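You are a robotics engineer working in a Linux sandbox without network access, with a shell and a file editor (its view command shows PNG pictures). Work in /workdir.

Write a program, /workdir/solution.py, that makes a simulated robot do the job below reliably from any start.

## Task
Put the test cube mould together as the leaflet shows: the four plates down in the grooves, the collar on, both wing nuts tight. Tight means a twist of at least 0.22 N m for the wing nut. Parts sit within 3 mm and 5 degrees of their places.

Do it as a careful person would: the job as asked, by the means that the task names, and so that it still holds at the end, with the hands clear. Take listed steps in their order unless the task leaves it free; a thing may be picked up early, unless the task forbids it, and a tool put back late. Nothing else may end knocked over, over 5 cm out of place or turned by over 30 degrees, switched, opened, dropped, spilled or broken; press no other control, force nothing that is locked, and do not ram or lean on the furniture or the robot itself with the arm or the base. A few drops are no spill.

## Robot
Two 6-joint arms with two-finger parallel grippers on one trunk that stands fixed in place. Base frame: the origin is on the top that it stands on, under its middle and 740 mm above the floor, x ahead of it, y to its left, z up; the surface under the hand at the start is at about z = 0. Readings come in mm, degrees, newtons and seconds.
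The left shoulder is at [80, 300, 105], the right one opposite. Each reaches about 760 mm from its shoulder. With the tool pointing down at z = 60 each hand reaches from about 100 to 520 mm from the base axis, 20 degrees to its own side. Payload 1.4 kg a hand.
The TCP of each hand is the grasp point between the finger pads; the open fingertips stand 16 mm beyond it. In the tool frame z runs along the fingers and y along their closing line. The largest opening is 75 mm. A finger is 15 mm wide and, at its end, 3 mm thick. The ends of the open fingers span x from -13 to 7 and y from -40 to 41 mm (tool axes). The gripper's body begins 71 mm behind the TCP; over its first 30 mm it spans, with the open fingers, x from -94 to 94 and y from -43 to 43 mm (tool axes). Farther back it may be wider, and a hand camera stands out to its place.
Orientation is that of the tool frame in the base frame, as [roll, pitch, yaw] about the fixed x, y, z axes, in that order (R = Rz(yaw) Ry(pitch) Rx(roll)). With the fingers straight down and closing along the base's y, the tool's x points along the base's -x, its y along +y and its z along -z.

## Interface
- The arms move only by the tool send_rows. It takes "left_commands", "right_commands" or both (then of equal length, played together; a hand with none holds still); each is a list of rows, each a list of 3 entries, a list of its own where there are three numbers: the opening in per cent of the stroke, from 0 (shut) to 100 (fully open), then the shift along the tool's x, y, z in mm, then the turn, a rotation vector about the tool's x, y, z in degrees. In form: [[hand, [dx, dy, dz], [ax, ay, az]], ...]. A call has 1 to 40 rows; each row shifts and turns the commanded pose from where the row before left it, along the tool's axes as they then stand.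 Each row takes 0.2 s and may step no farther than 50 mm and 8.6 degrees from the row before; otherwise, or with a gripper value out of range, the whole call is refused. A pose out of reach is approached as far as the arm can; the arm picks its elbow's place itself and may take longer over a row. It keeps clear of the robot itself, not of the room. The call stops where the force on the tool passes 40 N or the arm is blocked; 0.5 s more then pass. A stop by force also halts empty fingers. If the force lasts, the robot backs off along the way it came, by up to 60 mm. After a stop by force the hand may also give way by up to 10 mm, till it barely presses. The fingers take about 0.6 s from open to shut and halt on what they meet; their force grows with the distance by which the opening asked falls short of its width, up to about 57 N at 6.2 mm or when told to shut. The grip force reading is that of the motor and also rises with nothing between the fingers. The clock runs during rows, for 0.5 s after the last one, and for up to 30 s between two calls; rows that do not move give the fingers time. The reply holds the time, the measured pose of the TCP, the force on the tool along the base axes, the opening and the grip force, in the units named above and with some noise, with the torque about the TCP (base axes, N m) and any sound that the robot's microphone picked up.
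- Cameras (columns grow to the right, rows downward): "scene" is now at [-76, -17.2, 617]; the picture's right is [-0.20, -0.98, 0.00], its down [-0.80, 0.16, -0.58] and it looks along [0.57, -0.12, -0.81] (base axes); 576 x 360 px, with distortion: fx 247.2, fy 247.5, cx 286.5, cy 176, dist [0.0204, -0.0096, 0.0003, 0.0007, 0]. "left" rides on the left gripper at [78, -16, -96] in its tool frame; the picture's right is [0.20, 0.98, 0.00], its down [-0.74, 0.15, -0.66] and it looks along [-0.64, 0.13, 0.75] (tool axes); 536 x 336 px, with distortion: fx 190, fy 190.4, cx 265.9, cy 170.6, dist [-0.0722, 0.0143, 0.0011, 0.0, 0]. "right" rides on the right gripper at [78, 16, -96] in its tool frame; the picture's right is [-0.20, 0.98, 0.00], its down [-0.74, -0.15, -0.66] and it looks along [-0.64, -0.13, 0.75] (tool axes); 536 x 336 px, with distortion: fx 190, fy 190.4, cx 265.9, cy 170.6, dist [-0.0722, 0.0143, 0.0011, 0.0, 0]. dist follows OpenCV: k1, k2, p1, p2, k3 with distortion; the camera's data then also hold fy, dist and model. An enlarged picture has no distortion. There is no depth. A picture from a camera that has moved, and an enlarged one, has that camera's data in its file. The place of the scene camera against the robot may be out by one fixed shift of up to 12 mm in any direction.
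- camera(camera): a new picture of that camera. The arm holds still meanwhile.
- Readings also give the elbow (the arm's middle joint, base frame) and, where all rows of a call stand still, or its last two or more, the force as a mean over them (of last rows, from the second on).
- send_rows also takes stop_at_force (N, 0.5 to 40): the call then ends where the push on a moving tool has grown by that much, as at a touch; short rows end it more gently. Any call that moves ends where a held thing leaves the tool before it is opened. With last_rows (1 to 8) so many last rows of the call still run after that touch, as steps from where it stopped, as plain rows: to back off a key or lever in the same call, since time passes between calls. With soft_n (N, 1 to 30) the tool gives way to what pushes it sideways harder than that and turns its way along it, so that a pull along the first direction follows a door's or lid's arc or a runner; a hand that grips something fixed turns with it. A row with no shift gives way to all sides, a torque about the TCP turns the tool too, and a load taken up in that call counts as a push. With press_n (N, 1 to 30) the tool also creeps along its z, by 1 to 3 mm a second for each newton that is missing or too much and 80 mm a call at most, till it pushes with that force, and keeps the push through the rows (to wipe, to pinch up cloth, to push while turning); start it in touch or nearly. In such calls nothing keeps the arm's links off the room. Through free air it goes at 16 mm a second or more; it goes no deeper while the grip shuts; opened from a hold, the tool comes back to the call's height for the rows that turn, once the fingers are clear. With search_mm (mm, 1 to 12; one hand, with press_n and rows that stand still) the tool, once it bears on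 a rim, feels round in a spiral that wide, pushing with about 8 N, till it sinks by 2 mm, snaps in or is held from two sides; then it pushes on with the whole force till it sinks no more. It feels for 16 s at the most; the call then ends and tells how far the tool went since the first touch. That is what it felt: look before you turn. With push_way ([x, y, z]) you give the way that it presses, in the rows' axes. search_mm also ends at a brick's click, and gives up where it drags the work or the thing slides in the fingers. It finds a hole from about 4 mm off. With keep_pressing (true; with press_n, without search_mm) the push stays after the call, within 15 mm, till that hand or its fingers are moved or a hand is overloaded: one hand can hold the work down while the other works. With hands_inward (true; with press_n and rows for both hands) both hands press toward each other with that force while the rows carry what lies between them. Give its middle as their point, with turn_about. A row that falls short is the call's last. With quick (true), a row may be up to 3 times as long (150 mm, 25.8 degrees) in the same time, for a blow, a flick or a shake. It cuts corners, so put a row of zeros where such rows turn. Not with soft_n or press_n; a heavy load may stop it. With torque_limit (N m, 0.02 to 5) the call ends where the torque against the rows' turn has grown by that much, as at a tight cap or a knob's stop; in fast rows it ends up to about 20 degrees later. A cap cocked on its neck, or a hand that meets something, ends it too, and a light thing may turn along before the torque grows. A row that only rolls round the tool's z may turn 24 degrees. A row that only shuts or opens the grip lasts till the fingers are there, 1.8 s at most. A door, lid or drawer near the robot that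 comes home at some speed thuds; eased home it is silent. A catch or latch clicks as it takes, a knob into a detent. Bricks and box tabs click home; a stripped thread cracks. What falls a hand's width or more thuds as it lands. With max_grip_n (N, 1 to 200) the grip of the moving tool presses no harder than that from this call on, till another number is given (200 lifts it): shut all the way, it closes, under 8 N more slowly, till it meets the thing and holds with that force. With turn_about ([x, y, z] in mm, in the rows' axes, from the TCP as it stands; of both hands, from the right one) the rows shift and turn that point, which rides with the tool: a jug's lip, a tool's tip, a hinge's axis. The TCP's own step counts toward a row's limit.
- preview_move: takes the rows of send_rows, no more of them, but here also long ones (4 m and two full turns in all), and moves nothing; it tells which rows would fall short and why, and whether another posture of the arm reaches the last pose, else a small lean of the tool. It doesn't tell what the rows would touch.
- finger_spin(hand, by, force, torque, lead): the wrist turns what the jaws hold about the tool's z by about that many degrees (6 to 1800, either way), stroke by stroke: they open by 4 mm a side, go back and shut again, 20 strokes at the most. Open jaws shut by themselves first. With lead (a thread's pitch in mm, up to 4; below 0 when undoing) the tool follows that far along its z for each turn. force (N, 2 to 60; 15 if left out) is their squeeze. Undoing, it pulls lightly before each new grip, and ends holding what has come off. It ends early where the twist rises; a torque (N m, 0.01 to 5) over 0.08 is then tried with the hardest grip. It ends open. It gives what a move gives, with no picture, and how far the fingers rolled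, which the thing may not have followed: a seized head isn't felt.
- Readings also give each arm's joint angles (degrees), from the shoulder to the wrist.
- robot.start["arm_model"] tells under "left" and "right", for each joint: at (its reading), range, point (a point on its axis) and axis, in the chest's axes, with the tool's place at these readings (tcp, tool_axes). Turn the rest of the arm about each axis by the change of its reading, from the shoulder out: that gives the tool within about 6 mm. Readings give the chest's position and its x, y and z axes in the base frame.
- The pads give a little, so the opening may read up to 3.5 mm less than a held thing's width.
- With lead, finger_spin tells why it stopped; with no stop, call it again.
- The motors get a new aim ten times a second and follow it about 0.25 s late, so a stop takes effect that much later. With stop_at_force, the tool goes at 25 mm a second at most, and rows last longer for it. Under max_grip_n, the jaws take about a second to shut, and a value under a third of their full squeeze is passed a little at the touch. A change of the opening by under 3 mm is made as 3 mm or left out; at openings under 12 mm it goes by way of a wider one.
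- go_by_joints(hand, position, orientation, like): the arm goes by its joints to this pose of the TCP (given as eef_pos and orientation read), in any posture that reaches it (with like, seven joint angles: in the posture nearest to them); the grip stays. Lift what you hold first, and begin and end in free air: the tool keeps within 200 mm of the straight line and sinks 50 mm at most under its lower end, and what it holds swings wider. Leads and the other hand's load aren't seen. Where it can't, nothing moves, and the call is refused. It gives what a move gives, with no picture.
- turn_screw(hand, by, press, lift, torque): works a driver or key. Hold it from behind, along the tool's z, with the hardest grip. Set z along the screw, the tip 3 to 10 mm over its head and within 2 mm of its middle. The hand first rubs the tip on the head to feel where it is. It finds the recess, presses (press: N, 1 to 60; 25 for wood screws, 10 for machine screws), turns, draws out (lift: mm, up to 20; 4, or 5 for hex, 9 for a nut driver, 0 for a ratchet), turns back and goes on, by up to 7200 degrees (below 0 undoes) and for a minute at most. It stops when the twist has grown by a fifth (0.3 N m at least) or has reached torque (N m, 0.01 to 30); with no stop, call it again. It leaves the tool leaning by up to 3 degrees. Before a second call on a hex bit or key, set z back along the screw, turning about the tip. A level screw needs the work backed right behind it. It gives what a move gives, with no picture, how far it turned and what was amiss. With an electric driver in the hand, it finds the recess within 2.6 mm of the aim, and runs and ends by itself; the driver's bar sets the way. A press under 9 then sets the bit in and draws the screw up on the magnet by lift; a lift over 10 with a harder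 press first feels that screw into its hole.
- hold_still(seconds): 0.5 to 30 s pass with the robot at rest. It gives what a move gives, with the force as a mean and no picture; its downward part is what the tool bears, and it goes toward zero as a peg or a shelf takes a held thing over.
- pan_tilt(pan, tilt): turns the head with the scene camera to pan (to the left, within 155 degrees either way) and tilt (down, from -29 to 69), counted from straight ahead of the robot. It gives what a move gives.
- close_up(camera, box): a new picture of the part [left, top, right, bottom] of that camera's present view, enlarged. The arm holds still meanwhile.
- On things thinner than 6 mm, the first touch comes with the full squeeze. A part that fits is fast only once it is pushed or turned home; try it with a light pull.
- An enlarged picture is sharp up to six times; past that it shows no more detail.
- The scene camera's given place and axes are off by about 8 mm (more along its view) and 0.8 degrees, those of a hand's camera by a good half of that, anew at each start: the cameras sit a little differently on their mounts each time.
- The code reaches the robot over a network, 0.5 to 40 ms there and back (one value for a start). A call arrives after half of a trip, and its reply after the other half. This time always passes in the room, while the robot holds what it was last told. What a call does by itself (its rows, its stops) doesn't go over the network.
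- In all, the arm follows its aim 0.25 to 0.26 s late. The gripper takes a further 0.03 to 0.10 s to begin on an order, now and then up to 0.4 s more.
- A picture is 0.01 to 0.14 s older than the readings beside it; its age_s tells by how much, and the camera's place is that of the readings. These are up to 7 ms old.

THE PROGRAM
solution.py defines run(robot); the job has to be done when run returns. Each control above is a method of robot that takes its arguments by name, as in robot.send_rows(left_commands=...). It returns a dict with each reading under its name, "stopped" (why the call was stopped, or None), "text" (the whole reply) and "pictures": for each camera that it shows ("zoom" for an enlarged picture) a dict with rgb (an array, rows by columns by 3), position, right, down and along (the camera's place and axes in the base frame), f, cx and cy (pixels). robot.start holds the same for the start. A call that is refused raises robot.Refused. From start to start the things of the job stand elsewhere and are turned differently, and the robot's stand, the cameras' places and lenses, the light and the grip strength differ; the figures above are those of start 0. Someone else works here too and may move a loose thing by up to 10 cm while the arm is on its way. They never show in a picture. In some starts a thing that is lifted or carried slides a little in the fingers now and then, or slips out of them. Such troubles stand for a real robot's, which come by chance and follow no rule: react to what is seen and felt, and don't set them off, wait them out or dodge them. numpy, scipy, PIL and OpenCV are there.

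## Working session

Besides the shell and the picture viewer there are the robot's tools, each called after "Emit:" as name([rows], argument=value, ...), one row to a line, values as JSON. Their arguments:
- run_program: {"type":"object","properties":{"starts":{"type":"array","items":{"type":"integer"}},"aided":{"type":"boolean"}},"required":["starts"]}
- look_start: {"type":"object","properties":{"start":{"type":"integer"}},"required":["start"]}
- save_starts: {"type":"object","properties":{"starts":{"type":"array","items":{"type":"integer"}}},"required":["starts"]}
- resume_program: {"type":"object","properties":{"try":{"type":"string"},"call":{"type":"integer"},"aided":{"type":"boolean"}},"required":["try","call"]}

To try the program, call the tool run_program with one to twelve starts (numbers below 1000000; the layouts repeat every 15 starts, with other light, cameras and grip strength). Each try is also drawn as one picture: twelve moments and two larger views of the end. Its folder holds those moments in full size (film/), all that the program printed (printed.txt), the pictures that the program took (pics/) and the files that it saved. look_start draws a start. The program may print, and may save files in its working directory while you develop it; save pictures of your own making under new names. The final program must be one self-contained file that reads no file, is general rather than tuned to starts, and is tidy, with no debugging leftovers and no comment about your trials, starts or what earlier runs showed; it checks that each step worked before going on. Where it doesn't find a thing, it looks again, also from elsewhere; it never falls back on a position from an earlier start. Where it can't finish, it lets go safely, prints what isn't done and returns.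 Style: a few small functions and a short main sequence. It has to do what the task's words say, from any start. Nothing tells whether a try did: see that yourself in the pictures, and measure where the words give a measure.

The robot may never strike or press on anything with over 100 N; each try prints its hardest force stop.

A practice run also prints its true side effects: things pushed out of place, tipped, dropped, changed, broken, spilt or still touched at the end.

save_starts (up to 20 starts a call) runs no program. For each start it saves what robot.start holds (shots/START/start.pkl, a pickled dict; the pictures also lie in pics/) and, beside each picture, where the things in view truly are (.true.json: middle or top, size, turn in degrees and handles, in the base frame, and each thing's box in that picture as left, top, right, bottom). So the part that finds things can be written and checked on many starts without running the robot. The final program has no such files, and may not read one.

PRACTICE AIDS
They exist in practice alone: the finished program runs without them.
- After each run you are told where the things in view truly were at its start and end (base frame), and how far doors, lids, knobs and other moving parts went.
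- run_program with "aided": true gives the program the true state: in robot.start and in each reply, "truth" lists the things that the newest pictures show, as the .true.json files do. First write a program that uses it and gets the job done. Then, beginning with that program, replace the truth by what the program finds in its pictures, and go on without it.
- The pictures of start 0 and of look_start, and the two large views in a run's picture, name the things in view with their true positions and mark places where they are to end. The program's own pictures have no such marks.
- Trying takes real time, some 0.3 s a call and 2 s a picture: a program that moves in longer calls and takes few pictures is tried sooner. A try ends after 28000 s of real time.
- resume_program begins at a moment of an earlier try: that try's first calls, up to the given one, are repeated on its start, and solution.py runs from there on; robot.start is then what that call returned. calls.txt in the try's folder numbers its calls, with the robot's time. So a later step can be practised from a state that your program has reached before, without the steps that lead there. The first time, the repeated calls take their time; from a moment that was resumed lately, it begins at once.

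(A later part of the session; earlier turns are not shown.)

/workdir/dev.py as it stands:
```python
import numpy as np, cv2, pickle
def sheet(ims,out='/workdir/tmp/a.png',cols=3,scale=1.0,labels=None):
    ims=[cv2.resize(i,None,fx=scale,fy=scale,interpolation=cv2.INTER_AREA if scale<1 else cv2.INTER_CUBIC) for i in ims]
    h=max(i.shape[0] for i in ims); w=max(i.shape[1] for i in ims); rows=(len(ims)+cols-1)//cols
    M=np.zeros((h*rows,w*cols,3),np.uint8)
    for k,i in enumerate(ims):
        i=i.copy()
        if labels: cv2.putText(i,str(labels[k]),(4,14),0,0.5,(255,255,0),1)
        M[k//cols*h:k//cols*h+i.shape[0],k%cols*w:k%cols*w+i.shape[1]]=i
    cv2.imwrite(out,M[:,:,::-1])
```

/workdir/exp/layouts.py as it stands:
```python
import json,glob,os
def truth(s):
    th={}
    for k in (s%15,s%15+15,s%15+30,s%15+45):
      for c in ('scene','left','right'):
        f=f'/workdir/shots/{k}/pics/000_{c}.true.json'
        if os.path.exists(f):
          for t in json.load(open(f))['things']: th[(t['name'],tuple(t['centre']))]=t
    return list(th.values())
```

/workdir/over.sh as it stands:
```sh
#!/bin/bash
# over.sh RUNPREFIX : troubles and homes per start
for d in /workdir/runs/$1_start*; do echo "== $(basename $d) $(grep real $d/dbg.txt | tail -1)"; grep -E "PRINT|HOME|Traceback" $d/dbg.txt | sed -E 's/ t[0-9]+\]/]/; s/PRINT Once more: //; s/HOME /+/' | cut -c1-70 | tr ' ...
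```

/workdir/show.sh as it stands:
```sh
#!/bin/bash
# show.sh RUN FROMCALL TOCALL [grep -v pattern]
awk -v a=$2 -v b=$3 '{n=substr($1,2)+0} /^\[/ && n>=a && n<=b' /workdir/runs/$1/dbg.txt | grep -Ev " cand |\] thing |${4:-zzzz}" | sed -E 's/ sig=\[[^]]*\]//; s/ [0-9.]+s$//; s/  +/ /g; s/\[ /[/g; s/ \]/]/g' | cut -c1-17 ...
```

```bash
cd /workdir && sed -n 200,360p src/p3_vision.py; ./over.sh 028
```

```text
def best_fit(view, shape, others, guesses, spread, hints=()):
    """The best fit of a shape near any of the guesses, or near the hints where there are any."""
    fits = [Fit([view], shape, others, T, guess, spread) for guess in guesses for start in hints or [guess]
            for T in [start] + search(view, shape, others, start, guess, spread)]
    most = max(fit.extent for fit in fits) + 1
    return max(fits, key=lambda fit: (fit.score - .15) * fit.extent / most - doubt(fit.surprise))


class Testimony:
    """What one view says about where a fallen part lies.

    likeness runs from -1 to 1 as a pixel looks like the part; taken marks where a known thing would look so too.
    """

    def __init__(self, view, likeness, taken, others):
        edges = view.edge_maps(int(view.f / 90) + 1) - .3
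        likeness, self.edges = (np.where(taken, np.minimum(image, 0), image) for image in (likeness, edges))
        self.view, self.likeness = view, cv2.GaussianBlur(likeness, (0, 0), 2)
        self.depths = np.where(view.blind, 0, view.depths(others))
        self.depths[[0, -1]] = self.depths[:, [0, -1]] = 0

    def merits(self, shape, T):
        """How well the shape's faces and edges, in each of these poses, agree with the view."""
        view, eyes, k = self.view, apply(inv(T), [self.view.T[:3, 3]]), np.flatnonzero(shape.sharp)[::shape.sharp.sum() // 140 + 1]

        def shown(points):
            v, u = view.indices(points)
            return v, u, (points - view.T[:3, 3]) @ view.T[:3, 2] < self.depths[v, u] + 4

        v, u, shows = shown(apply(T, shape.skin[0]))
        faces = (shows * self.likeness[v, u] * np.maximum((unit(eyes - shape.skin[0]) * shape.skin[1]).sum(2), 0)).mean(1)
        points = apply(T, shape.points[k])
        v, u, shows = shown(points)
        along = view.project(apply(T, shape.points[k] + shape.tangents[k])) - view.project(points)
        ways = np.round(np.arctan2(-along[..., 0], along[..., 1]) * 8 / np.pi).astype(int) % 8
        shows &= (((eyes - shape.points[k]) * shape.normals[:, None, k]).sum(3) > 0).any(0)
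        return 2 * faces + (shows * self.edges[ways, v, u]).mean(1)


class Inquest:
    """Finds how a fallen part lies near one of the centres, from several testimonies and from what it could rest on."""

    def __init__(self, testimonies, shape, others, centres):
        self.testimonies, self.shape, self.others, self.centres = testimonies, shape, others, centres
        self.chance, self.size = np.random.default_rng(0), np.ptp(shape.corners[:, 0])
        self.above = View({'rgb': np.zeros((500, 500, 3)), 'f': 1e5, 'cx': 250, 'cy': 250}, shift(*centres[0, :2], 1e5) @ turn(x=180))
        ground = np.maximum(1e5 - self.above.depths(others), 0)
        self.grounds = np.array([change(ground, np.ones((5, 5))) for change in (cv2.erode, cv2.dilate)])

    def gaps(self, T):
        """How high the part's points are above what lies beneath, with that taken a little narrower and a little wider."""
        points = apply(T, np.r_[self.shape.sample(100), self.shape.skin[0][:50]])
        v, u = self.above.indices(points)
        return points[..., 2] - self.grounds[:, v, u]

    def merits(self, T):
        sunk, aloft = self.gaps(T)
        unlikely = (-sunk - 1).clip(0, 8).mean(1) / 4 + (aloft.min(1) - 1).clip(0, 10) / 60
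        return np.mean([testimony.merits(self.shape, T) for testimony in self.testimonies], 0) - unlikely

    def shaken(self, T, by):
        steps = self.chance.normal(size=(len(T), 6)) * by * self.chance.random((len(T), 1)) * (self.chance.random((len(T), 6)) < .6)
        turns = Rotation.from_rotvec(steps[:, 3:] * 2 / (self.size + 40)) * Rotation.from_matrix(T[:, :3, :3])
        return poses(apply(T, [self.shape.middle])[:, 0] + steps[:, :3], turns) @ pose(-self.shape.middle)

    def guesses(self, count=8000):
        """Drops the part at random and shakes the best of those poses into better ones."""
        chance = self.chance
        square = facing_anywhere(chance, count) * Rotation.create_group('O')[chance.integers(24, size=count)]
        places = chance.choice(self.centres, count) + chance.normal(size=(count, 3)) * (4 + self.size / 8)
        T = self.shaken(poses(places, square) @ pose(-self.shape.middle), 25)
        T[:, 2, 3] -= self.gaps(T).min(2)[chance.integers(2, size=count), np.arange(count)]
        scores = np.concatenate([self.merits(part) for part in np.split(T, 20)])
        for kept, steps, by in ((300, 25, 14), (80, 60, 7), (20, 60, 3)):
            T, scores = (a[np.argsort(-scores)[:kept]] for a in (T, scores))
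            for _ in range(steps):
                trials = self.shaken(T, by)
                trial_scores = self.merits(trials)
                T, scores = np.where((trial_scores > scores)[:, None, None], trials, T), np.maximum(scores, trial_scores)
        return T

    def ranked(self, starts, tilt):
        """The fits from these poses, which may tilt by so much, as (merit, fit) pairs with the best first."""
        views, spread = [testimony.view for testimony in self.testimonies], spread_of((4, 4, 4, tilt, tilt, 8))
        fits = [Fit(views, self.shape, self.others, T, T, spread, (9, 6, 4, 3, 2, 2)) for T in starts]
        edges = np.array([(fit.score - .3) * fit.extent for fit in fits]) / max(fit.extent + 1 for fit in fits)
        return sorted(zip(self.merits(np.array([fit.T for fit in fits])) + edges, fits), key=lambda pair: -pair[0])

    def verdict(self):
        """The best (merit, fit) pair; the part is rather taken to lie square than askew."""
        middle = self.shape.middle
        flips = [pose(middle) @ turn(*axis) @ pose(-middle) for axis in 180 * np.eye(4, 3)]
        starts = [fit.T @ flip for _, fit in self.ranked(self.guesses(), 8)[:3] for flip in flips]
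        askew, square = self.ranked(starts, 8)[0], self.ranked([levelled(T, apply(T, middle)) for T in starts], .1)[0]
        return askew if askew[0] > square[0] + .05 else square


def colours(view, wood):
    """How much each pixel looks like each material (0 to 1), judged against the tone of the wood."""
    light, warm, green = np.moveaxis(view.tone - np.float32(wood), 2, 0)

    def ramp(value, zero, one):
        return np.clip((value - zero) / (one - zero), 0, 1)

    grey = ramp(warm, -.15, -.4) * ramp(green, .4, .25)
    paper = ramp(np.abs(light - .4), .3, .15) * ramp(np.abs(warm + .37), .22, .12) * ramp(np.abs(green), .22, .14)
    painted, brass = ramp(green, .25, .5), ramp(warm, .2, .45) * ramp(light, -.9, -.3)
    return {'metal': grey * ramp(light, -.8, -.4), 'green': painted, 'brass': brass, 'any': np.max([grey, painted, brass], 0),
            'paper': cv2.morphologyEx(paper, cv2.MORPH_CLOSE, np.ones((15, 15)))}


def wood_tone(view):
    """The tone of the bench top, or None where too little of it shows."""
    light, warm, green = np.moveaxis(view.tone, 2, 0)
    woody = (warm > .33) & (warm < .9) & (np.abs(green - .1) < .15) & (light > 4.4)
    return np.median(view.tone[woody], 0) if woody.mean() > .05 else None


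def grid(xs, ys, zs):
    return np.stack(np.meshgrid(xs, ys, zs), -1).reshape(-1, 3).astype(float)


class Pattern:
    """How a part in one resting pose shows: points that have its colour, and points around that have not."""

    def __init__(self, colour, inside, outside, cell, rest=np.eye(4)):
        self.colour, self.cell, self.rest = colour, cell, rest
        self.marks = ((inside, 1 / len(inside)), (outside, -1.6 / len(outside)))
        self.pad = int(norm(outside[:, :2], axis=1).max() / cell) + 2
        span = 180 if np.allclose(inside[:, :2].mean(0), 0, atol=.5) else 360
        self.yaws = np.arange(0, span, np.clip(np.degrees(1.2 / self.pad), 3, 15))

    @classmethod
    def of(cls, colour, shape, z, cell, gap, rest=np.eye(4)):
        """The pattern of the shape's outline from above, taken to lie at height z."""
        half = np.abs(apply(rest, shape.points)[:, :2]).max(0)
        points = grid(*(np.arange(-n, n + 1) * cell for n in (half + gap) // cell + 2), [z])
        below, eye = apply(inv(rest), points - (0, 0, 99)), apply(inv(rest), (0, 0, 1e5))
        solid, near, far = (shape.hides(below, eye, margin) for margin in (0, gap, gap + cell))
        inside, outside = points[solid], points[far & ~near]
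        return cls(colour, inside[::len(inside) // 100 + 1], outside[::len(outside) // 100 + 1], cell, rest)

    def spot(self, view, image, centre, reach, least=.3):
        """Where on the bench, within reach of centre, the pattern shows: (score, pose) pairs."""
        count = int(reach / self.cell) + self.pad
        ticks = np.arange(-count, count + 1) * self.cell
        ground = np.stack(np.meshgrid(ticks + centre[0], ticks + centre[1], [0]), -1)[:, :, 0]
        image = np.float32(np.where(view.blind, 0, image - .15))
        layers = [(points[points[:, 2] == z], view.sample(image * weight, view.project(ground + (0, 0, z)), cv2.BORDER_CONSTANT))
                  for points, weight in self.marks for z in np.unique(points[:, 2])]
        size = len(ticks) - 2 * self.pad
        best, best_yaw = np.full((size, size), -1, np.float32), np.zeros((size, size))
        for yaw in self.yaws:
            score = np.full((size, size), -.1, np.float32)
            for points, layer in layers:
                for u, v in np.round(apply(turn(z=yaw), points)[:, :2] / self.cell).astype(int) + self.pad:
                    score += layer[v:v + size, u:u + size]
            best_yaw[score > best], best = yaw, np.maximum(score, best)
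        peaks = np.argwhere((best > least) & (best == cv2.dilate(best, np.ones((13, 13)))))
        return [(best[v, u], pose(ground[v + self.pad, u + self.pad]) @ turn(z=best_yaw[v, u]) @ self.rest) for v, u in peaks]
== 028_start30 [644 t1846] real 2325s
[81] +side [133] +side [164] +plate [190] +plate [254] +plate [307] +plate [341] +collar [521] +nut [526] the right arm fell short of its aim [533] the nut is not where it was [557] the right arm fell short of its aim [593] the right arm fell short of its aim [602] the right arm fell short of its aim [608] the right arm fell short of its aim [615] the right arm fell short of its aim [621] the right arm fell short of its aim [627] the right arm fell short of its aim [635] the right arm fell short of its aim [641] the right arm fell short of its aim [641] PRINT Giving up: too much has gone wrong. Not done: 1 x nut, tig 
== 028_start31 [853 t2183] real 2805s
[65] +side [95] +side [123] +plate [151] +plate [180] +plate [192] the plate slipped out of the fingers [284] +plate [315] +collar [492] the nut was not caught [560] +nut [573] the nut slipped out of the fingers [596] the nut was not caught [634] the left arm fell short of its aim [637] the left arm was stopped on its way [777] +nut [851] PRINT The mould is together and both nuts are tight. 
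== 028_start32 [724 t1669] real 2111s
[72] +side [102] +side [132] +plate [161] +plate [190] +plate [217] +plate [221] the collar is not where it was [267] +collar [434] +nut [567] the nut was not caught [645] +nut [722] PRINT The mould is together and both nuts are tight. 
== 028_start33 [872 t2236] real 2880s
[64] +side [94] +side [124] +plate [168] +plate [199] +plate [294] +plate [328] +collar [336] the nut was not caught [356] the nut was not caught [393] the left hand met something [588] +nut [595] the nut is not where it was [625] the left arm fell short of its aim [638] the nut slipped out of the fingers [803] +nut [870] PRINT The mould is together and both nuts are tight. 
== 028_start34 [1049 t3302] real 4537s
[57] +side [72] the side slipped out of the fingers [93] +side [119] +plate [159] +plate [169] the plate slipped out of the fingers [255] the plate was not caught [472] the plate does not go in [579] the plate does not go in [683] the plate does not go in [783] the plate does not go in [889] the plate does not go in [993] the plate does not go in [1049] Traceback (most recent call last): 
== 028_start36 [831 t2223] real 2718s
[69] +side [97] +side [124] +plate [152] +plate [183] +plate [211] +plate [294] no way found to move the collar [306] no way found to move the collar [370] +collar [559] +nut [733] +nut [829] PRINT The mould is together and both nuts are tight. 
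== 028_start37 [1001 t2319] real 2900s
[59] +side [92] +side [157] +plate [184] +plate [244] +plate [294] +plate [326] +collar [449] the nut was not caught [531] +nut [577] the nut was not caught [865] +nut [875] the nut was not caught [885] the nut was not caught [895] the nut was not caught [905] the nut was not caught [915] the nut was not caught [999] PRINT The mould is together and both nuts are tight. 
== 028_start38 [141 t418] real 881s
[116] +side [130] the left arm finds no free way [130] the left arm finds no free way [130] the left arm finds no free way [130] the left arm finds no free way [130] the left arm finds no free way [130] the left arm finds no free way [130] the left arm finds no free way [130] the left arm finds no free way [130] the left arm finds no free way [130] the left arm finds no free way [130] the left arm finds no free way [130] PRINT Giving up: too much has gone wrong. Not done: 1 x side, 4  
== 028_start39 [379 t1093] real 1573s
[75] +side [126] +side [153] +plate [167] the plate slipped out of the fingers [247] +plate [279] +plate [340] +plate [369] +collar [376] the left arm fell short of its aim [378] PRINT Giving up: it found no way there; nothing moved. Not done: [379] Traceback (most recent call last): 
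== 028_start40 [947 t2186] real 2677s
[87] +side [118] +side [146] +plate [174] +plate [201] +plate [240] +plate [293] +collar [458] +nut [857] +nut [946] PRINT The mould is together and both nuts are tight. 
== 028_start42 [764 t1918] real 2415s
[76] +side [108] +side [137] +plate [163] +plate [190] +plate [241] +plate [273] +collar [288] the nut was not caught [474] +nut [525] the nut was not caught [676] +nut [762] PRINT The mould is together and both nuts are tight. 
== 028_start44 [475 t1171] real 1644s
[77] +side [104] +side [136] +plate [165] +plate [193] +plate [222] +plate [254] +collar [462] +nut [475] no place found to set the nut down [475] no place found to set the nut down [475] no place found to set the nut down [475] no place found to set the nut down [475] no place found to set the nut down [475] no place found to set the nut down [475] no place found to set the nut down [475] no place found to set the nut down [475] no place found to set the nut down [475] no place found to set the nut down [475] no place found to set the nut down [475] PRINT Giving up: too much has gone wrong. Not done: 1 x nut, tig [475] PRINT The hands may not be clear: no place found to set the nut  
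```

```bash
cd /workdir && cat exp/debug.py; ./show.sh 028_start30 518 560
```

```text
# ---------------------------------------------------------------- DEBUG LAYER (practice only)
import time as _time, pickle as _pickle, os as _os, traceback as _tb, io as _io, builtins as _bi
np.set_printoptions(precision=1, suppress=True, linewidth=200)
_LOG = open('dbg.txt', 'w'); _N = [0]; _CALLS = [0]; _T = [0.]
_os.makedirs('fits', exist_ok=True); _os.makedirs('states', exist_ok=True)
def dbg(*a):
    _bi.print(f'[{_CALLS[0]} t{_T[0]:.0f}]', *a, file=_LOG, flush=True)
def print(*a):
    dbg('PRINT', *a)
    if not str(a[0]).startswith('Once'): _bi.print(*a)
def fmt(T):
    r = Rotation.from_matrix(T[:3, :3]).as_euler('xyz', degrees=True)
    return f'({T[0,3]:.1f},{T[1,3]:.1f},{T[2,3]:.1f}|{r[0]:.1f},{r[1]:.1f},{r[2]:.1f})'
def draw(view, shape, T, others, im=None, colour=(255, 0, 255)):
    if im is None: im = cv2.resize(view.rgb, None, fx=2, fy=2, interpolation=cv2.INTER_CUBIC)
    for u, v in view.project(apply(T, shape.points[seen_edges(view, shape, T, others)])) * 2 + .5:
        cv2.circle(im, (int(u * 8), int(v * 8)), 6, colour, -1, cv2.LINE_AA, 3)
    return im
_best_fit = best_fit; _LASTVIEW = [None, None]
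def best_fit(view, shape, others, guesses, spread, *a, **k):
    t0 = _time.time(); fit = _best_fit(view, shape, others, guesses, spread, *a, **k); _N[0] += 1
    name = next((kind.name for kind in KINDS if kind.shape is shape), 'mould' if len(shape.solids) > 7 else 'jaws')
    dbg(f'fit#{_N[0]} {name} sc={fit.score:.2f} su={fit.surprise:.0f} {fmt(fit.T)} d={getattr(fit, "drift", None)} sig={np.sqrt(np.diag(spread))} {_time.time()-t0:.1f}s')
    _pickle.dump(dict(views=[dict(rgb=cv2.imencode('.jpg', v.rgb, [1, 95, cv2.IMWRITE_JPEG_SAMPLING_FACTOR, cv2.IMWRITE_JPEG_SAMPLING_FACTOR_444])[1], f=v.f, cx=v.centre[0], cy=v.centre[1], T=v.T, own=[(s.solids, T) for s, T in v.own]) for v in [view]],
                      shape=([np.float32(s) for s in shape.solids], shape.rims, name), others=[([np.float32(x) for x in s.solids], T) for s, T in others], guesses=guesses, spread=spread, a=a, k=k, T=fit.T), open(f'fits/{_N[0]:03d}.pkl', 'wb'))
    return fit
def _wrap(cls, name, show):
    f = getattr(cls, name)
    def g(self, *a, **k):
        r = f(self, *a, **k)
        s = show(self, r, *a, **k)
        if s: dbg(s)
        return r
    setattr(cls, name, g)
_wrap(Arm, 'find_fingers', lambda s, r: f'fingers {s.hand} {r} {s.mount_error}')
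_wrap(Arm, 'swing', lambda s, r, c: f'swing {s.hand} n={len(c)} to {c[-1]} miss {s.posture() - c[-1]}')
_wrap(Arm, 'settle', lambda s, r, T, *a, **k: f'settle {s.hand} {fmt(T)} miss {difference(s.tool(), T, apply(T, TOUCH))}')
_wrap(Arm, 'line', lambda s, r, T, *a, **k: f'  line {s.hand} {k or ""} miss {difference(s.tool(), T, apply(T, TOUCH))} F={np.array(_LAST[0].get(s.hand + "_ft_force"))} w={s.width} {s.stopped or ""}')
_wrap(Arm, 'grip', lambda s, r, o: f'grip {s.hand} {o} -> {s.width} force {_LAST[0].get(s.hand + "_gripper_force")}')
_wrap(Bench, 'candidates', lambda s, r, arm, view, kind, *a: f'cand {kind.name} ' + ' '.join(fmt(T) for T in r[:4]) if r else '')
_wrap(Bench, 'survey', lambda s, r: 'SURVEY ' + ' '.join(f'{t.kind.name}{t.middle.round()}' for t in s.things))
def _show(a):
    return fmt(a) if isinstance(a, np.ndarray) and a.shape == (4, 4) else a.hand if isinstance(a, Arm) else f'{a.kind.name}{fmt(a.T)}' if isinstance(a, Thing) else \
        next((f'g{k.grasps.index(a)}' for k in KINDS if a in k.grasps), 'g?') if isinstance(a, Grasp) else f'{a:.1f}' if isinstance(a, float) else getattr(a, '__name__', '')
_next_move = next_move
def next_move(*a):
    t0 = _time.time(); r = _next_move(*a); dbg('PLAN', *map(_show, r), f'{_time.time()-t0:.1f}s'); return r
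def _trace(name):
    f = globals()[name]
    def g(*a, **k):
        dbg(name.upper(), *map(_show, a)); t0 = _time.time(); r = f(*a, **k)
        if name in ('hunt', 'inspect', 'face', 'rummage'): dbg(name, 'gives', f'{r[0].score:.2f} {fmt(r[0].T)}' if isinstance(r, tuple) else _show(r), f'{_time.time()-t0:.1f}s')
        return r
    g.__name__ = name; globals()[name] = g
for _n in ('hunt', 'release', 'put_away'): _trace(_n)
_traces = traces
def traces(*a): r = _traces(*a); dbg('traces', a[1].hand, *[c[0, :2].round() for c in r][:12]); return r
_verdict = Inquest.verdict
def verdict(self):
    t0 = _time.time(); r = _verdict(self); _N[0] += 1
    dbg(f'VERDICT#{_N[0]} at {self.centres[0]} merit {r[0]:.2f} score {r[1].score:.2f} {fmt(r[1].T)} mid {apply(r[1].T, self.shape.middle)} {_time.time()-t0:.1f}s')
    _pickle.dump(dict(views=[dict(rgb=cv2.imencode('.jpg', v.rgb, [1, 95, cv2.IMWRITE_JPEG_SAMPLING_FACTOR, cv2.IMWRITE_JPEG_SAMPLING_FACTOR_444])[1], f=v.f, cx=v.centre[0], cy=v.centre[1], T=v.T, own=[(s.solids, T) for s, T in v.own], like=np.int8(t.likeness * 100)) for t in self.testimonies for v in [t.view]],
                      shape=([], [], next(k.name for k in KINDS if k.shape is self.shape)), others=[([np.float32(x) for x in s.solids], T) for s, T in self.others], centres=self.centres, T=r[1].T), open(f'fits/{_N[0]:03d}.pkl', 'wb'))
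    return r
Inquest.verdict = verdict
_corner_first = corner_first
def corner_first(arm, fitting, seat):
    f = arm.follow
    def g(q, **k):
        if len(q) < 70 or not SPLIT: return f(q, **k)
        tr = []
        for a, b in zip(SPLIT, SPLIT[1:]):
            r = f(q[a:b], rest=0, **k); tr.append(np.r_[six(held_against(arm, seat)), np.array(_LAST[0].get(arm.hand + '_ft_force')) @ seat[:3, :3]])
        dbg('corner trace\n', np.array(tr)); return r
    arm.follow = g
    try: _corner_first(arm, fitting, seat)
    finally: del arm.follow
    dbg('CORNER', six(held_against(arm, seat)) - (0, 0, fitting.entry, 0, 0, 0))
SPLIT = (0, 40, 78)
_Trouble_init = Trouble.__init__
def _ti(self, *a): dbg('TROUBLE', *a); _Trouble_init(self, *a)
Trouble.__init__ = _ti
_look_at_held = look_at_held
def look_at_held(bench, arm, *a, **k):
    h = arm.hold; r = _look_at_held(bench, arm, *a, **k); dbg('held moved', difference(arm.hold, h, TOUCH), 'w', arm.width); return r
def six(P): return np.r_[P[:3, 3], rotvec(P)]
_work_down = work_down
def work_down(arm, fitting, seat, until):
    f = arm.follow; tr = []
    def show(): tr.append(six(held_against(arm, seat)) - (0, 0, fitting.entry, 0, 0, 0))
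    def g(*a, **k): r = f(*a, **k); show(); return r
    show(); arm.follow = g
    try: r = _work_down(arm, fitting, seat, until)
    finally: del arm.follow
    dbg(f'WORK {fitting.kind.name} to {until} {r} z={np.array(tr)[:, 2]} first={tr[0]} last={tr[-1]}'); return r
_sight = sight
def sight(bench, arm, place):
    r = _sight(bench, arm, place); dbg('SIGHT', six(held_against(arm, r)), 'ekf', six(held_against(arm, bench.mould.T @ place))); return r
_correct_depth = correct_depth
def correct_depth(arm, seat, height):
    _correct_depth(arm, seat, height); dbg('DEPTH', six(held_against(arm, seat)))
_look_at_nut = look_at_nut
def look_at_nut(bench, arm, nut):
    p = nut.place; _look_at_nut(bench, arm, nut); dbg(f'NUT {p[0, 3]:.0f} gap {p[2, 3] - 78:.2f} off', six(inv(bench.mould.T @ p) @ nut.T), _TRUTH[0])
_screw = screw
def screw(arm, T, angle, step, limit):
    tw = lambda: _LAST[0].get(arm.hand + '_ft_torque'); t = tw(); z = arm.tool()[2, 3]; r = _screw(arm, T, angle, step, limit)
    dbg(f'SCREW {arm.hand} {fmt(T)} want {angle} step {step} -> {r[0]:.1f} {r[1]} twist {t} -> {tw()} dz {arm.tool()[2, 3] - z:.1f} w {arm.width} F={np.array(_LAST[0].get(arm.hand + "_ft_force"))}'); return r
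_notches = notches
def notches(*a): r = _notches(*a); dbg(f'notch {r:.2f}'); return r
_OBS = []
_absorb = Estimate.absorb
def absorb(self, arm, thing, fit):
    _OBS.append(dict(n=_N[0], hand=arm.hand, read=arm.read_pose, mount=pose(arm.mount_error) @ arm.mount, eye=arm.eye(), T=fit.T, info=fit.information, kind=thing.kind.name, id=id(thing), cal=arm.calibration.copy(),
                     about=apply(fit.T, thing.shape.middle), score=fit.score, held=arm.held and arm.held.kind.name, way=arm.way))
    _pickle.dump(_OBS, open('obs.pkl', 'wb')); _absorb(self, arm, thing, fit)
Estimate.absorb = absorb
TIME_CAP = 4200; _LAST = [{}]; _TRUTH = ['']
class _Robot:
    def __init__(self, robot): self._r, self.start, self.Refused = robot, robot.start, robot.Refused
    def __getattr__(self, name):
        def call(**k):
            _CALLS[0] += 1
            if _T[0] > TIME_CAP: raise RuntimeError('time cap')
            try: r = getattr(self._r, name)(**k)
            except self.Refused as e:
                dbg('REFUSED', name, e); raise
            if r.get('truth'): _TRUTH[0] = [(t['name'][:4], t['centre'][2], t['yaw']) for t in r['truth'] if ('nut' in t['name'] or 'collar' in t['name']) and t['centre'][2] > 30]
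            if 'time' in r: _T[0] = r['time']; _LAST[0] = r
            if r.get('stopped'): dbg('STOPPED', name, r['stopped'])
            extra = [l for l in r['text'].split('\n') if l and not l.startswith(('time:', 'left_', 'right_', 'chest', 'head')) and 'joints allow' not in l and l != r.get('stopped')]
            if name != 'close_up' and extra: dbg('   text:', name, ' | '.join(extra)[:300])
            return r
        return call
_Bench_init = Bench.__init__; _B = []
def _init(self, robot): _B.append(self); _Bench_init(self, robot)
Bench.__init__ = _init
# ---- saved states, for resume_program
def _named():
    d = {c.__name__: c for c in (Arm, Bench, Thing, Estimate, Shape)}
    for kind in KINDS:
        d['kind' + kind.name] = kind; d['shape' + kind.name] = kind.shape
        d.update({f'grasp{kind.name}{i}': g for i, g in enumerate(kind.grasps)})
    return d
class _P(_pickle.Pickler):
    def persistent_id(self, o):
        if isinstance(o, _Robot): return 'robot'
        if callable(o) and getattr(o, '__name__', '') == 'g': return 'robot'
        if isinstance(o, np.ndarray) and o.dtype == np.uint8 and o.ndim == 3: return ('rgb', o.shape)
        return self.ids.get(id(o))
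class _U(_pickle.Unpickler):
    def persistent_load(self, k): return np.zeros(k[1], np.uint8) if isinstance(k, tuple) else self.names[k]
def _save(bench, name, seats, tag=''):
    with open(f'states/{_CALLS[0]:04d}_{name}{len(seats)}{tag}.pkl', 'wb') as f:
        p = _P(f); p.ids = {id(v): k for k, v in _named().items()}; p.dump((bench, name, seats, _N[0], _CALLS[0]))
_fill, _tighten = fill, tighten
def fill(bench, fitting, seats):
    _save(bench, fitting.kind.name, seats)
    n = len(seats); r = _fill(bench, fitting, seats)
    if len(seats) < n: dbg('HOME', fitting.kind.name)
    return r
def tighten(bench):
    _save(bench, 'tighten', []); return _tighten(bench)
_recover = recover
def recover(bench):
    if bench.lost or any(a.slipped for a in bench.arms): _save(bench, _STAGE[0], _STAGE[1], 'R')
    _recover(bench)
_persist = persist; _STAGE = ['', []]
def persist(bench, step, *a):
    _STAGE[:] = (a[0].kind.name, a[1]) if a else ('tighten', []); _persist(bench, step, *a)
def _resume(robot, path):
    u = _U(open(path(robot), 'rb')); u.names = dict(_named(), robot=robot)
    bench, name, left, _N[0], _CALLS[0] = u.load(); _B.append(bench)
    if 'built' not in bench.__dict__:
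        upto = [f.kind.name for f in FITTINGS].index(name)
        bench.built = [('metal', POSTS, np.eye(4))] + [(f.kind.colour, f.kind.shape, s) for k, f in enumerate(FITTINGS[:min(upto + 1, 3)]) for s in f.seats
                                                       if k < upto or not any(np.allclose(s, l) for l in left)]
    for a in bench.arms:
        for k, v in dict(in_step=True, slipped=None, angles=inverse(a.hand, a.read_pose)).items(): a.__dict__.setdefault(k, v)
        a.read(a.read_pose)
    for t in bench.things + bench.lost + [a.held for a in bench.arms if a.held]:
        for k, v in Thing(t.kind).__dict__.items(): t.__dict__.setdefault(k, v)
        if np.shape(t.tries) != (2, len(t.kind.grasps)): t.tries = Thing(t.kind).tries
    if '_prepare' in globals(): _prepare(robot, bench)
    names = [f.kind.name for f in FITTINGS] + ['tighten']
    try:
        for fitting in FITTINGS[names.index(name):]:
            persist(bench, fill, fitting, left if fitting.kind.name == name else list(fitting.seats))
            if fitting.kind.name in globals().get('STOP_AFTER', ()): raise Trouble('end of test')
        persist(bench, tighten); print('done')
    except Trouble as t: print('Giving up:', t)
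    clear_hands(bench)
_run = run
def run(robot):
    t0 = _time.time()
    try: _resume(_Robot(robot), RESUME) if 'RESUME' in globals() else _run(_Robot(robot))
    except Exception:
        dbg(_tb.format_exc()); _bi.print(_tb.format_exc().split('\n')[-2])
    for t in _B[0].things: dbg('thing', t.kind.name, t.middle, fmt(t.T))
    for a in _B[0].arms: dbg('cal', a.hand, a.calibration, 'gap', a.friction * 10)
    dbg(f'real {_time.time()-t0:.0f}s')
[518 t1345] grip left 0 -> 14.8 force 56.6
[519 t1348] SCREW left (289.2,153.9,78.7|-0.0,-0.1,121.2) want 81.05417845620642 step 7.5 -> 80.2 False twist [-0.11, 0.26, -0.02] -> [-0.09, 0.01, 0.08] dz 0.3 w 14.8 F=
[520 t1350] grip left 34 -> 33.8 force 0.0
[521 t1352] HOME nut
[521 t1352] PLAN drag nut(126.1,217.5,7.5|90.4,-0.4,-75.9) 
[523 t1382] swing left n=2 to [-35. -15. 85. 80. 57. 103.] miss [0.3 0.4 -0.7 0.2 0.8 0.3]
[524 t1384] grip right 0 -> 0.0 force 37.7
[526 t1401] text: send_rows right hand out of reach, approached as far as the arm can: row 36 (row 36: the arm would meet the other arm; short by 5.0 mm and 2.0 degrees) 
[526 t1401] TROUBLE the right arm fell short of its aim
[526 t1401] PRINT Once more: the right arm fell short of its aim
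[526 t1401] PLAN drag nut(126.1,217.5,7.5|90.4,-0.4,-75.9) 
[527 t1421] text: go_by_joints the right forearm leant on something, up to 13 N
[528 t1429] text: send_rows the left upper arm leant on something, up to 6 N
[529 t1438] swing right n=2 to [-35. -15. 85. 80. 57. 103.] miss [0.5 -0.5 1. -1. -0.1 0.7]
[530 t1439] grip left 0 -> 0.0 force 44.2
[531 t1448] swing left n=1 to [54.2 -19.9 126.3 88.7 105.7 82.2] miss [-0.3 -0.5 0.6 -0. -0.5 -0.2]
[532 t1448] fit#210 nut sc=0.01 su=0 (126.3,217.3,7.6|90.4,-0.4,-75.9) d=[0.2 -0.1 0.1 -0. -0. 0.]
[533 t1448] fit#211 nut sc=0.01 su=0 (126.7,218.2,7.5|90.4,-0.4,-77.8) d=[0.5 1.1 0. -0.1 -0. -1.9]
[533 t1448] TROUBLE the nut is not where it was
[533 t1448] PRINT Once more: the nut is not where it was
[533 t1448] HUNT nut(126.1,217.5,7.5|90.4,-0.4,-75.9)
[534 t1456] swing left n=1 to [-35. -15. 85. 80. 57. 103.] miss [0.2 0.5 -0.2 0.1 0.3 0.]
[535 t1465] swing right n=1 to [69.1 26.4 56.6 69.7 78.9 108.4] miss [-0.1 0.8 -0.9 0.7 -0.4 -0.3]
[537 t1465] traces right [617. 680.] [175. 275.]
[538 t1473] swing right n=1 to [-35. -15. 85. 80. 57. 103.] miss [-0.6 -0.6 1. -0.6 0.1 -0.5]
[539 t1479] swing left n=1 to [-22.1 -10.7 129.9 73.7 81.2 58.1] miss [0.1 -0.4 0.2 -0.1 0. 0.4]
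[542 t1485] swing left n=1 to [-35. -15. 85. 80. 57. 103.] miss [0.3 -0.3 -0. -0.5 0.4 0.4]
[544 t1495] swing right n=1 to [70.6 44.8 50.4 69.3 76.9 97.3] miss [0.4 0.6 -1. 0.4 -0.2 0.5]
[548 t1505] swing right n=1 to [-35. -15. 85. 80. 57. 103.] miss [0. -0.7 0.8 -0.3 0.2 1.]
[550 t1520] swing left n=2 to [23.8 -7.6 123.6 72.2 108.6 -43.1] miss [-0.4 -0.2 -0.1 0.6 -0.4 -0.1]
[552 t1520] VERDICT#212 at [175.2 274.8 12.] merit 0.82 score 0.53 (186.8,279.5,13.4|-113.4,-2.3,122.8) mid [177.5 273.8 8.7]
[552 t1520] hunt gives 
[552 t1520] PLAN drag nut(186.8,279.5,13.4|-113.4,-2.3,122.8) 
[554 t1561] swing left n=2 to [-35. -15. 85. 80. 57. 103.] miss [0.7 -0. 0.1 -0.3 0.3 0.1]
[555 t1562] grip right 0 -> 0.0 force 38.4
[557 t1579] text: send_rows right hand out of reach, approached as far as the arm can: row 40 (row 40: the arm would meet the other arm; short by 8.0 mm and 2.0 degrees) 
[557 t1579] TROUBLE the right arm fell short of its aim
[557 t1579] PRINT Once more: the right arm fell short of its aim
[557 t1579] PLAN drag nut(186.8,279.5,13.4|-113.4,-2.3,122.8) 
[558 t1600] text: go_by_joints the left upper arm leant on something, up to 5 N
[560 t1617] swing right n=2 to [-35. -15. 85. 80. 57. 103.] miss [-0.4 -0.2 0.3 0. -0.1 -1.1]
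```

```bash
cd /workdir && ls runs/028_start30; grep -n "out of reach" -r runs/028_start*/calls.txt | head; sed -n 520,530p runs/028_start30/calls.txt | cut -c1-600
```

```text
calls.txt
dbg.txt
film
film.png
fits
obs.pkl
pics
printed.txt
solution.py
states
520 1349.7 s send_rows
521 1352.0 s send_rows
522 1376.7 s send_rows
523 1382.0 s send_rows
524 1383.5 s send_rows
525 1393.1 s send_rows
526 1400.8 s send_rows
527 1420.8 s go_by_joints
528 1429.4 s send_rows
529 1437.9 s send_rows
530 1439.2 s send_rows
```

View /workdir/runs/028_start30/film.png

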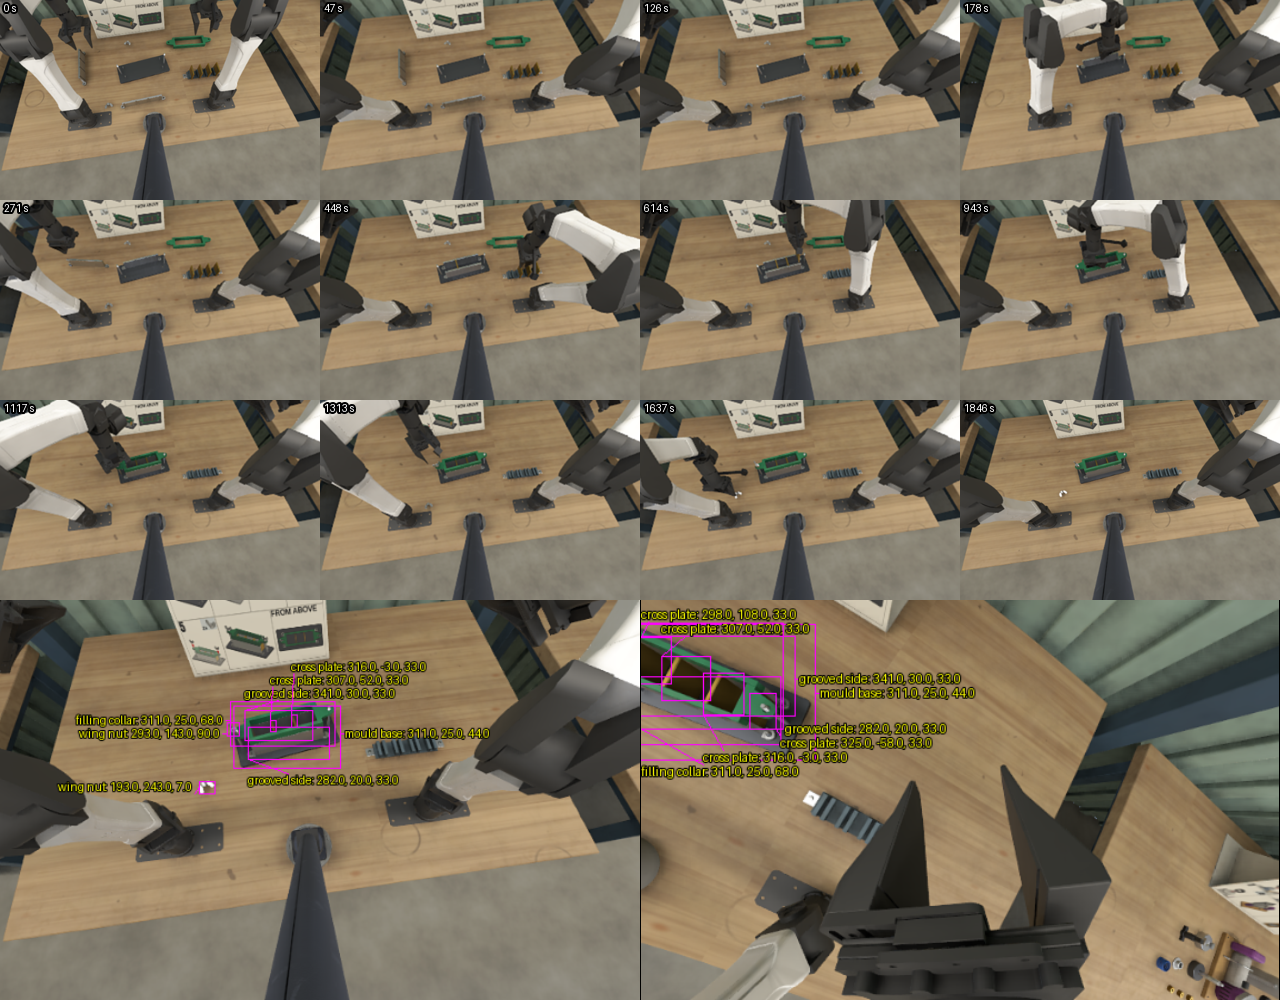

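```bash
cd /workdir && cat runs/028_start30/printed.txt | tail -20; cat exp/feas.py; cat exp/load.py
```

```text
Giving up: too much has gone wrong. Not done: 1 x nut, tightening the nuts
exec(open('exp/load.py').read())
def upgrade(b):
    b.__dict__.setdefault('built',[('metal',POSTS,np.eye(4))])
    for t in b.things+b.lost:
        if np.shape(t.tries)!=(2,len(t.kind.grasps)): t.tries=Thing(t.kind).tries
    return b
def simulate(b,todo=None):
    "ideal execution of the planner's moves"
    out=[]
    for fitting,seats in todo or [(f,list(f.seats)) for f in FITTINGS]:
        for step in range(24):
            if not seats: break
            cost,move,*a=next_move(b,fitting,seats)
            if move is pick:
                arm,t,g=a; t.tries[b.arms.index(arm),t.kind.grasps.index(g)]+=1; b.drop(t); arm.held,arm.grasp,arm.hold=t,g,inv(g.T)
                tl=t.level@g.T
                out.append(f'{t.kind.name}:{arm.hand[0]}g{t.kind.grasps.index(g)}/{np.degrees(np.arccos(-tl[2,2].clip(-1,1))):.0f}°[{cost:.0f}]')
            elif move is insert:
                arm,_,place=a; t=arm.held; arm.held=None; k=int(np.argmin([norm(s[:3,3]-place[:3,3]) for s in seats]))
                if fitting.kind is NUT: t.place=seats.pop(k); t.T=b.mould.T@place; b.things.append(t)
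                else: b.build_in(t,seats.pop(k))
                out.append(f'in[{cost:.0f}]')
            elif move is set_down:
                arm,T=a; t=arm.held; arm.held=None; t.T=settled(t,T); b.things.append(t); out.append(f'DOWN{np.degrees(np.arccos(T[2,2].clip(-1,1))):.0f}')
            elif move is hand_over:
                arm,T,g=a; o=b.other(arm); o.held,o.grasp,o.hold=arm.held,g,inv(g.T); arm.held=None; out.append(f'HANDOVER{fmt(T)}')
            elif move is drag:
                t,onward=a
                (tools,moves),obstacles=drags(b,t),b.obstacles(t)
                costs=np.array([sum(posture_costs(arm,T,0,obstacles,25) for T in (tools,moves@tools)) for arm in b.arms])
                good=np.argsort(costs.min(0))[:200]
                costs=costs[:,good]+(hold_costs(b,t,moves[good]@t.level)+onward[:,None]).min(0)+norm(moves[good,:3,3],axis=1)/60
                h,k=np.unravel_index(costs.argmin(),costs.shape)
                out.append(f'DRAG {t.kind.name} {moves[good[k]][:2,3].round()} n={np.isfinite(costs).sum()} [{costs.min():.0f}]')
                if np.isinf(costs.min()): return out+['FAIL']
                t.T=moves[good[k]]@t.T
            else: return out+['FAIL '+move.__name__]
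    return out
if __name__=='__main__' and len(sys.argv)>1:
  for s in sys.argv[1:]:
    t0=time.time(); b=upgrade(loadstate(f'025_start{s}/states/*_side2.pkl' if '/' not in s else s))
    print(s,' '.join(simulate(b)),f'{time.time()-t0:.0f}s',flush=True)
from dev import *
import glob,time,sys,os
for f in sorted(glob.glob('/workdir/src/p[1-9]_*.py'))+['/workdir/exp/layouts.py']: exec(open(f).read())
np.set_printoptions(precision=2,suppress=True,linewidth=200)
def fmt(T):
    r = Rotation.from_matrix(T[:3, :3]).as_euler('xyz', degrees=True)
    return f'({T[0,3]:.1f},{T[1,3]:.1f},{T[2,3]:.1f}|{r[0]:.1f},{r[1]:.1f},{r[2]:.1f})'
def loadfit(run,n):
    d=pickle.load(open(f'/workdir/runs/{run}/fits/{n:03d}.pkl','rb'))
    mk=lambda L:[(Shape(s,spacing=99),T) for s,T in L]
    d['likes']=[v.get('like') for v in d['views']]
    d['views']=[View(dict(v,rgb=cv2.imdecode(v['rgb'],1)),v['T'],mk(v['own'])) for v in d['views']]
    d['others']=mk(d['others']); name=d['shape'][2]; d['name']=name
    d['shape']=next((k.shape for k in KINDS if k.name==name),None) or Shape(*d['shape'][:2])
    return d
def draw(view, shape, T, others=[], im=None, colour=(255, 0, 255)):
    if im is None: im = cv2.resize(view.rgb, None, fx=2, fy=2, interpolation=cv2.INTER_CUBIC)
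    for u, v in view.project(apply(T, shape.points[seen_edges(view, shape, T, others)])) * 2 + .5:
        cv2.circle(im, (int(u * 8), int(v * 8)), 6, colour, -1, cv2.LINE_AA, 3)
    return im
def loadstate(path):
    d = {c.__name__: c for c in (Arm, Bench, Thing, Estimate, Shape)}
    for kind in KINDS:
        d['kind' + kind.name] = kind; d['shape' + kind.name] = kind.shape
        d.update({f'grasp{kind.name}{i}': g for i, g in enumerate(kind.grasps)})
    d['robot']=None
    class U(pickle.Unpickler):
        def persistent_load(self, k): return np.zeros(k[1], np.uint8) if isinstance(k, tuple) else d.get(k)
    b=U(open(sorted(glob.glob('/workdir/runs/'+path))[0],'rb')).load()[0]
    for t in b.things+b.lost:
        for k, v in Thing(t.kind).__dict__.items(): t.__dict__.setdefault(k, v)
    return b
```

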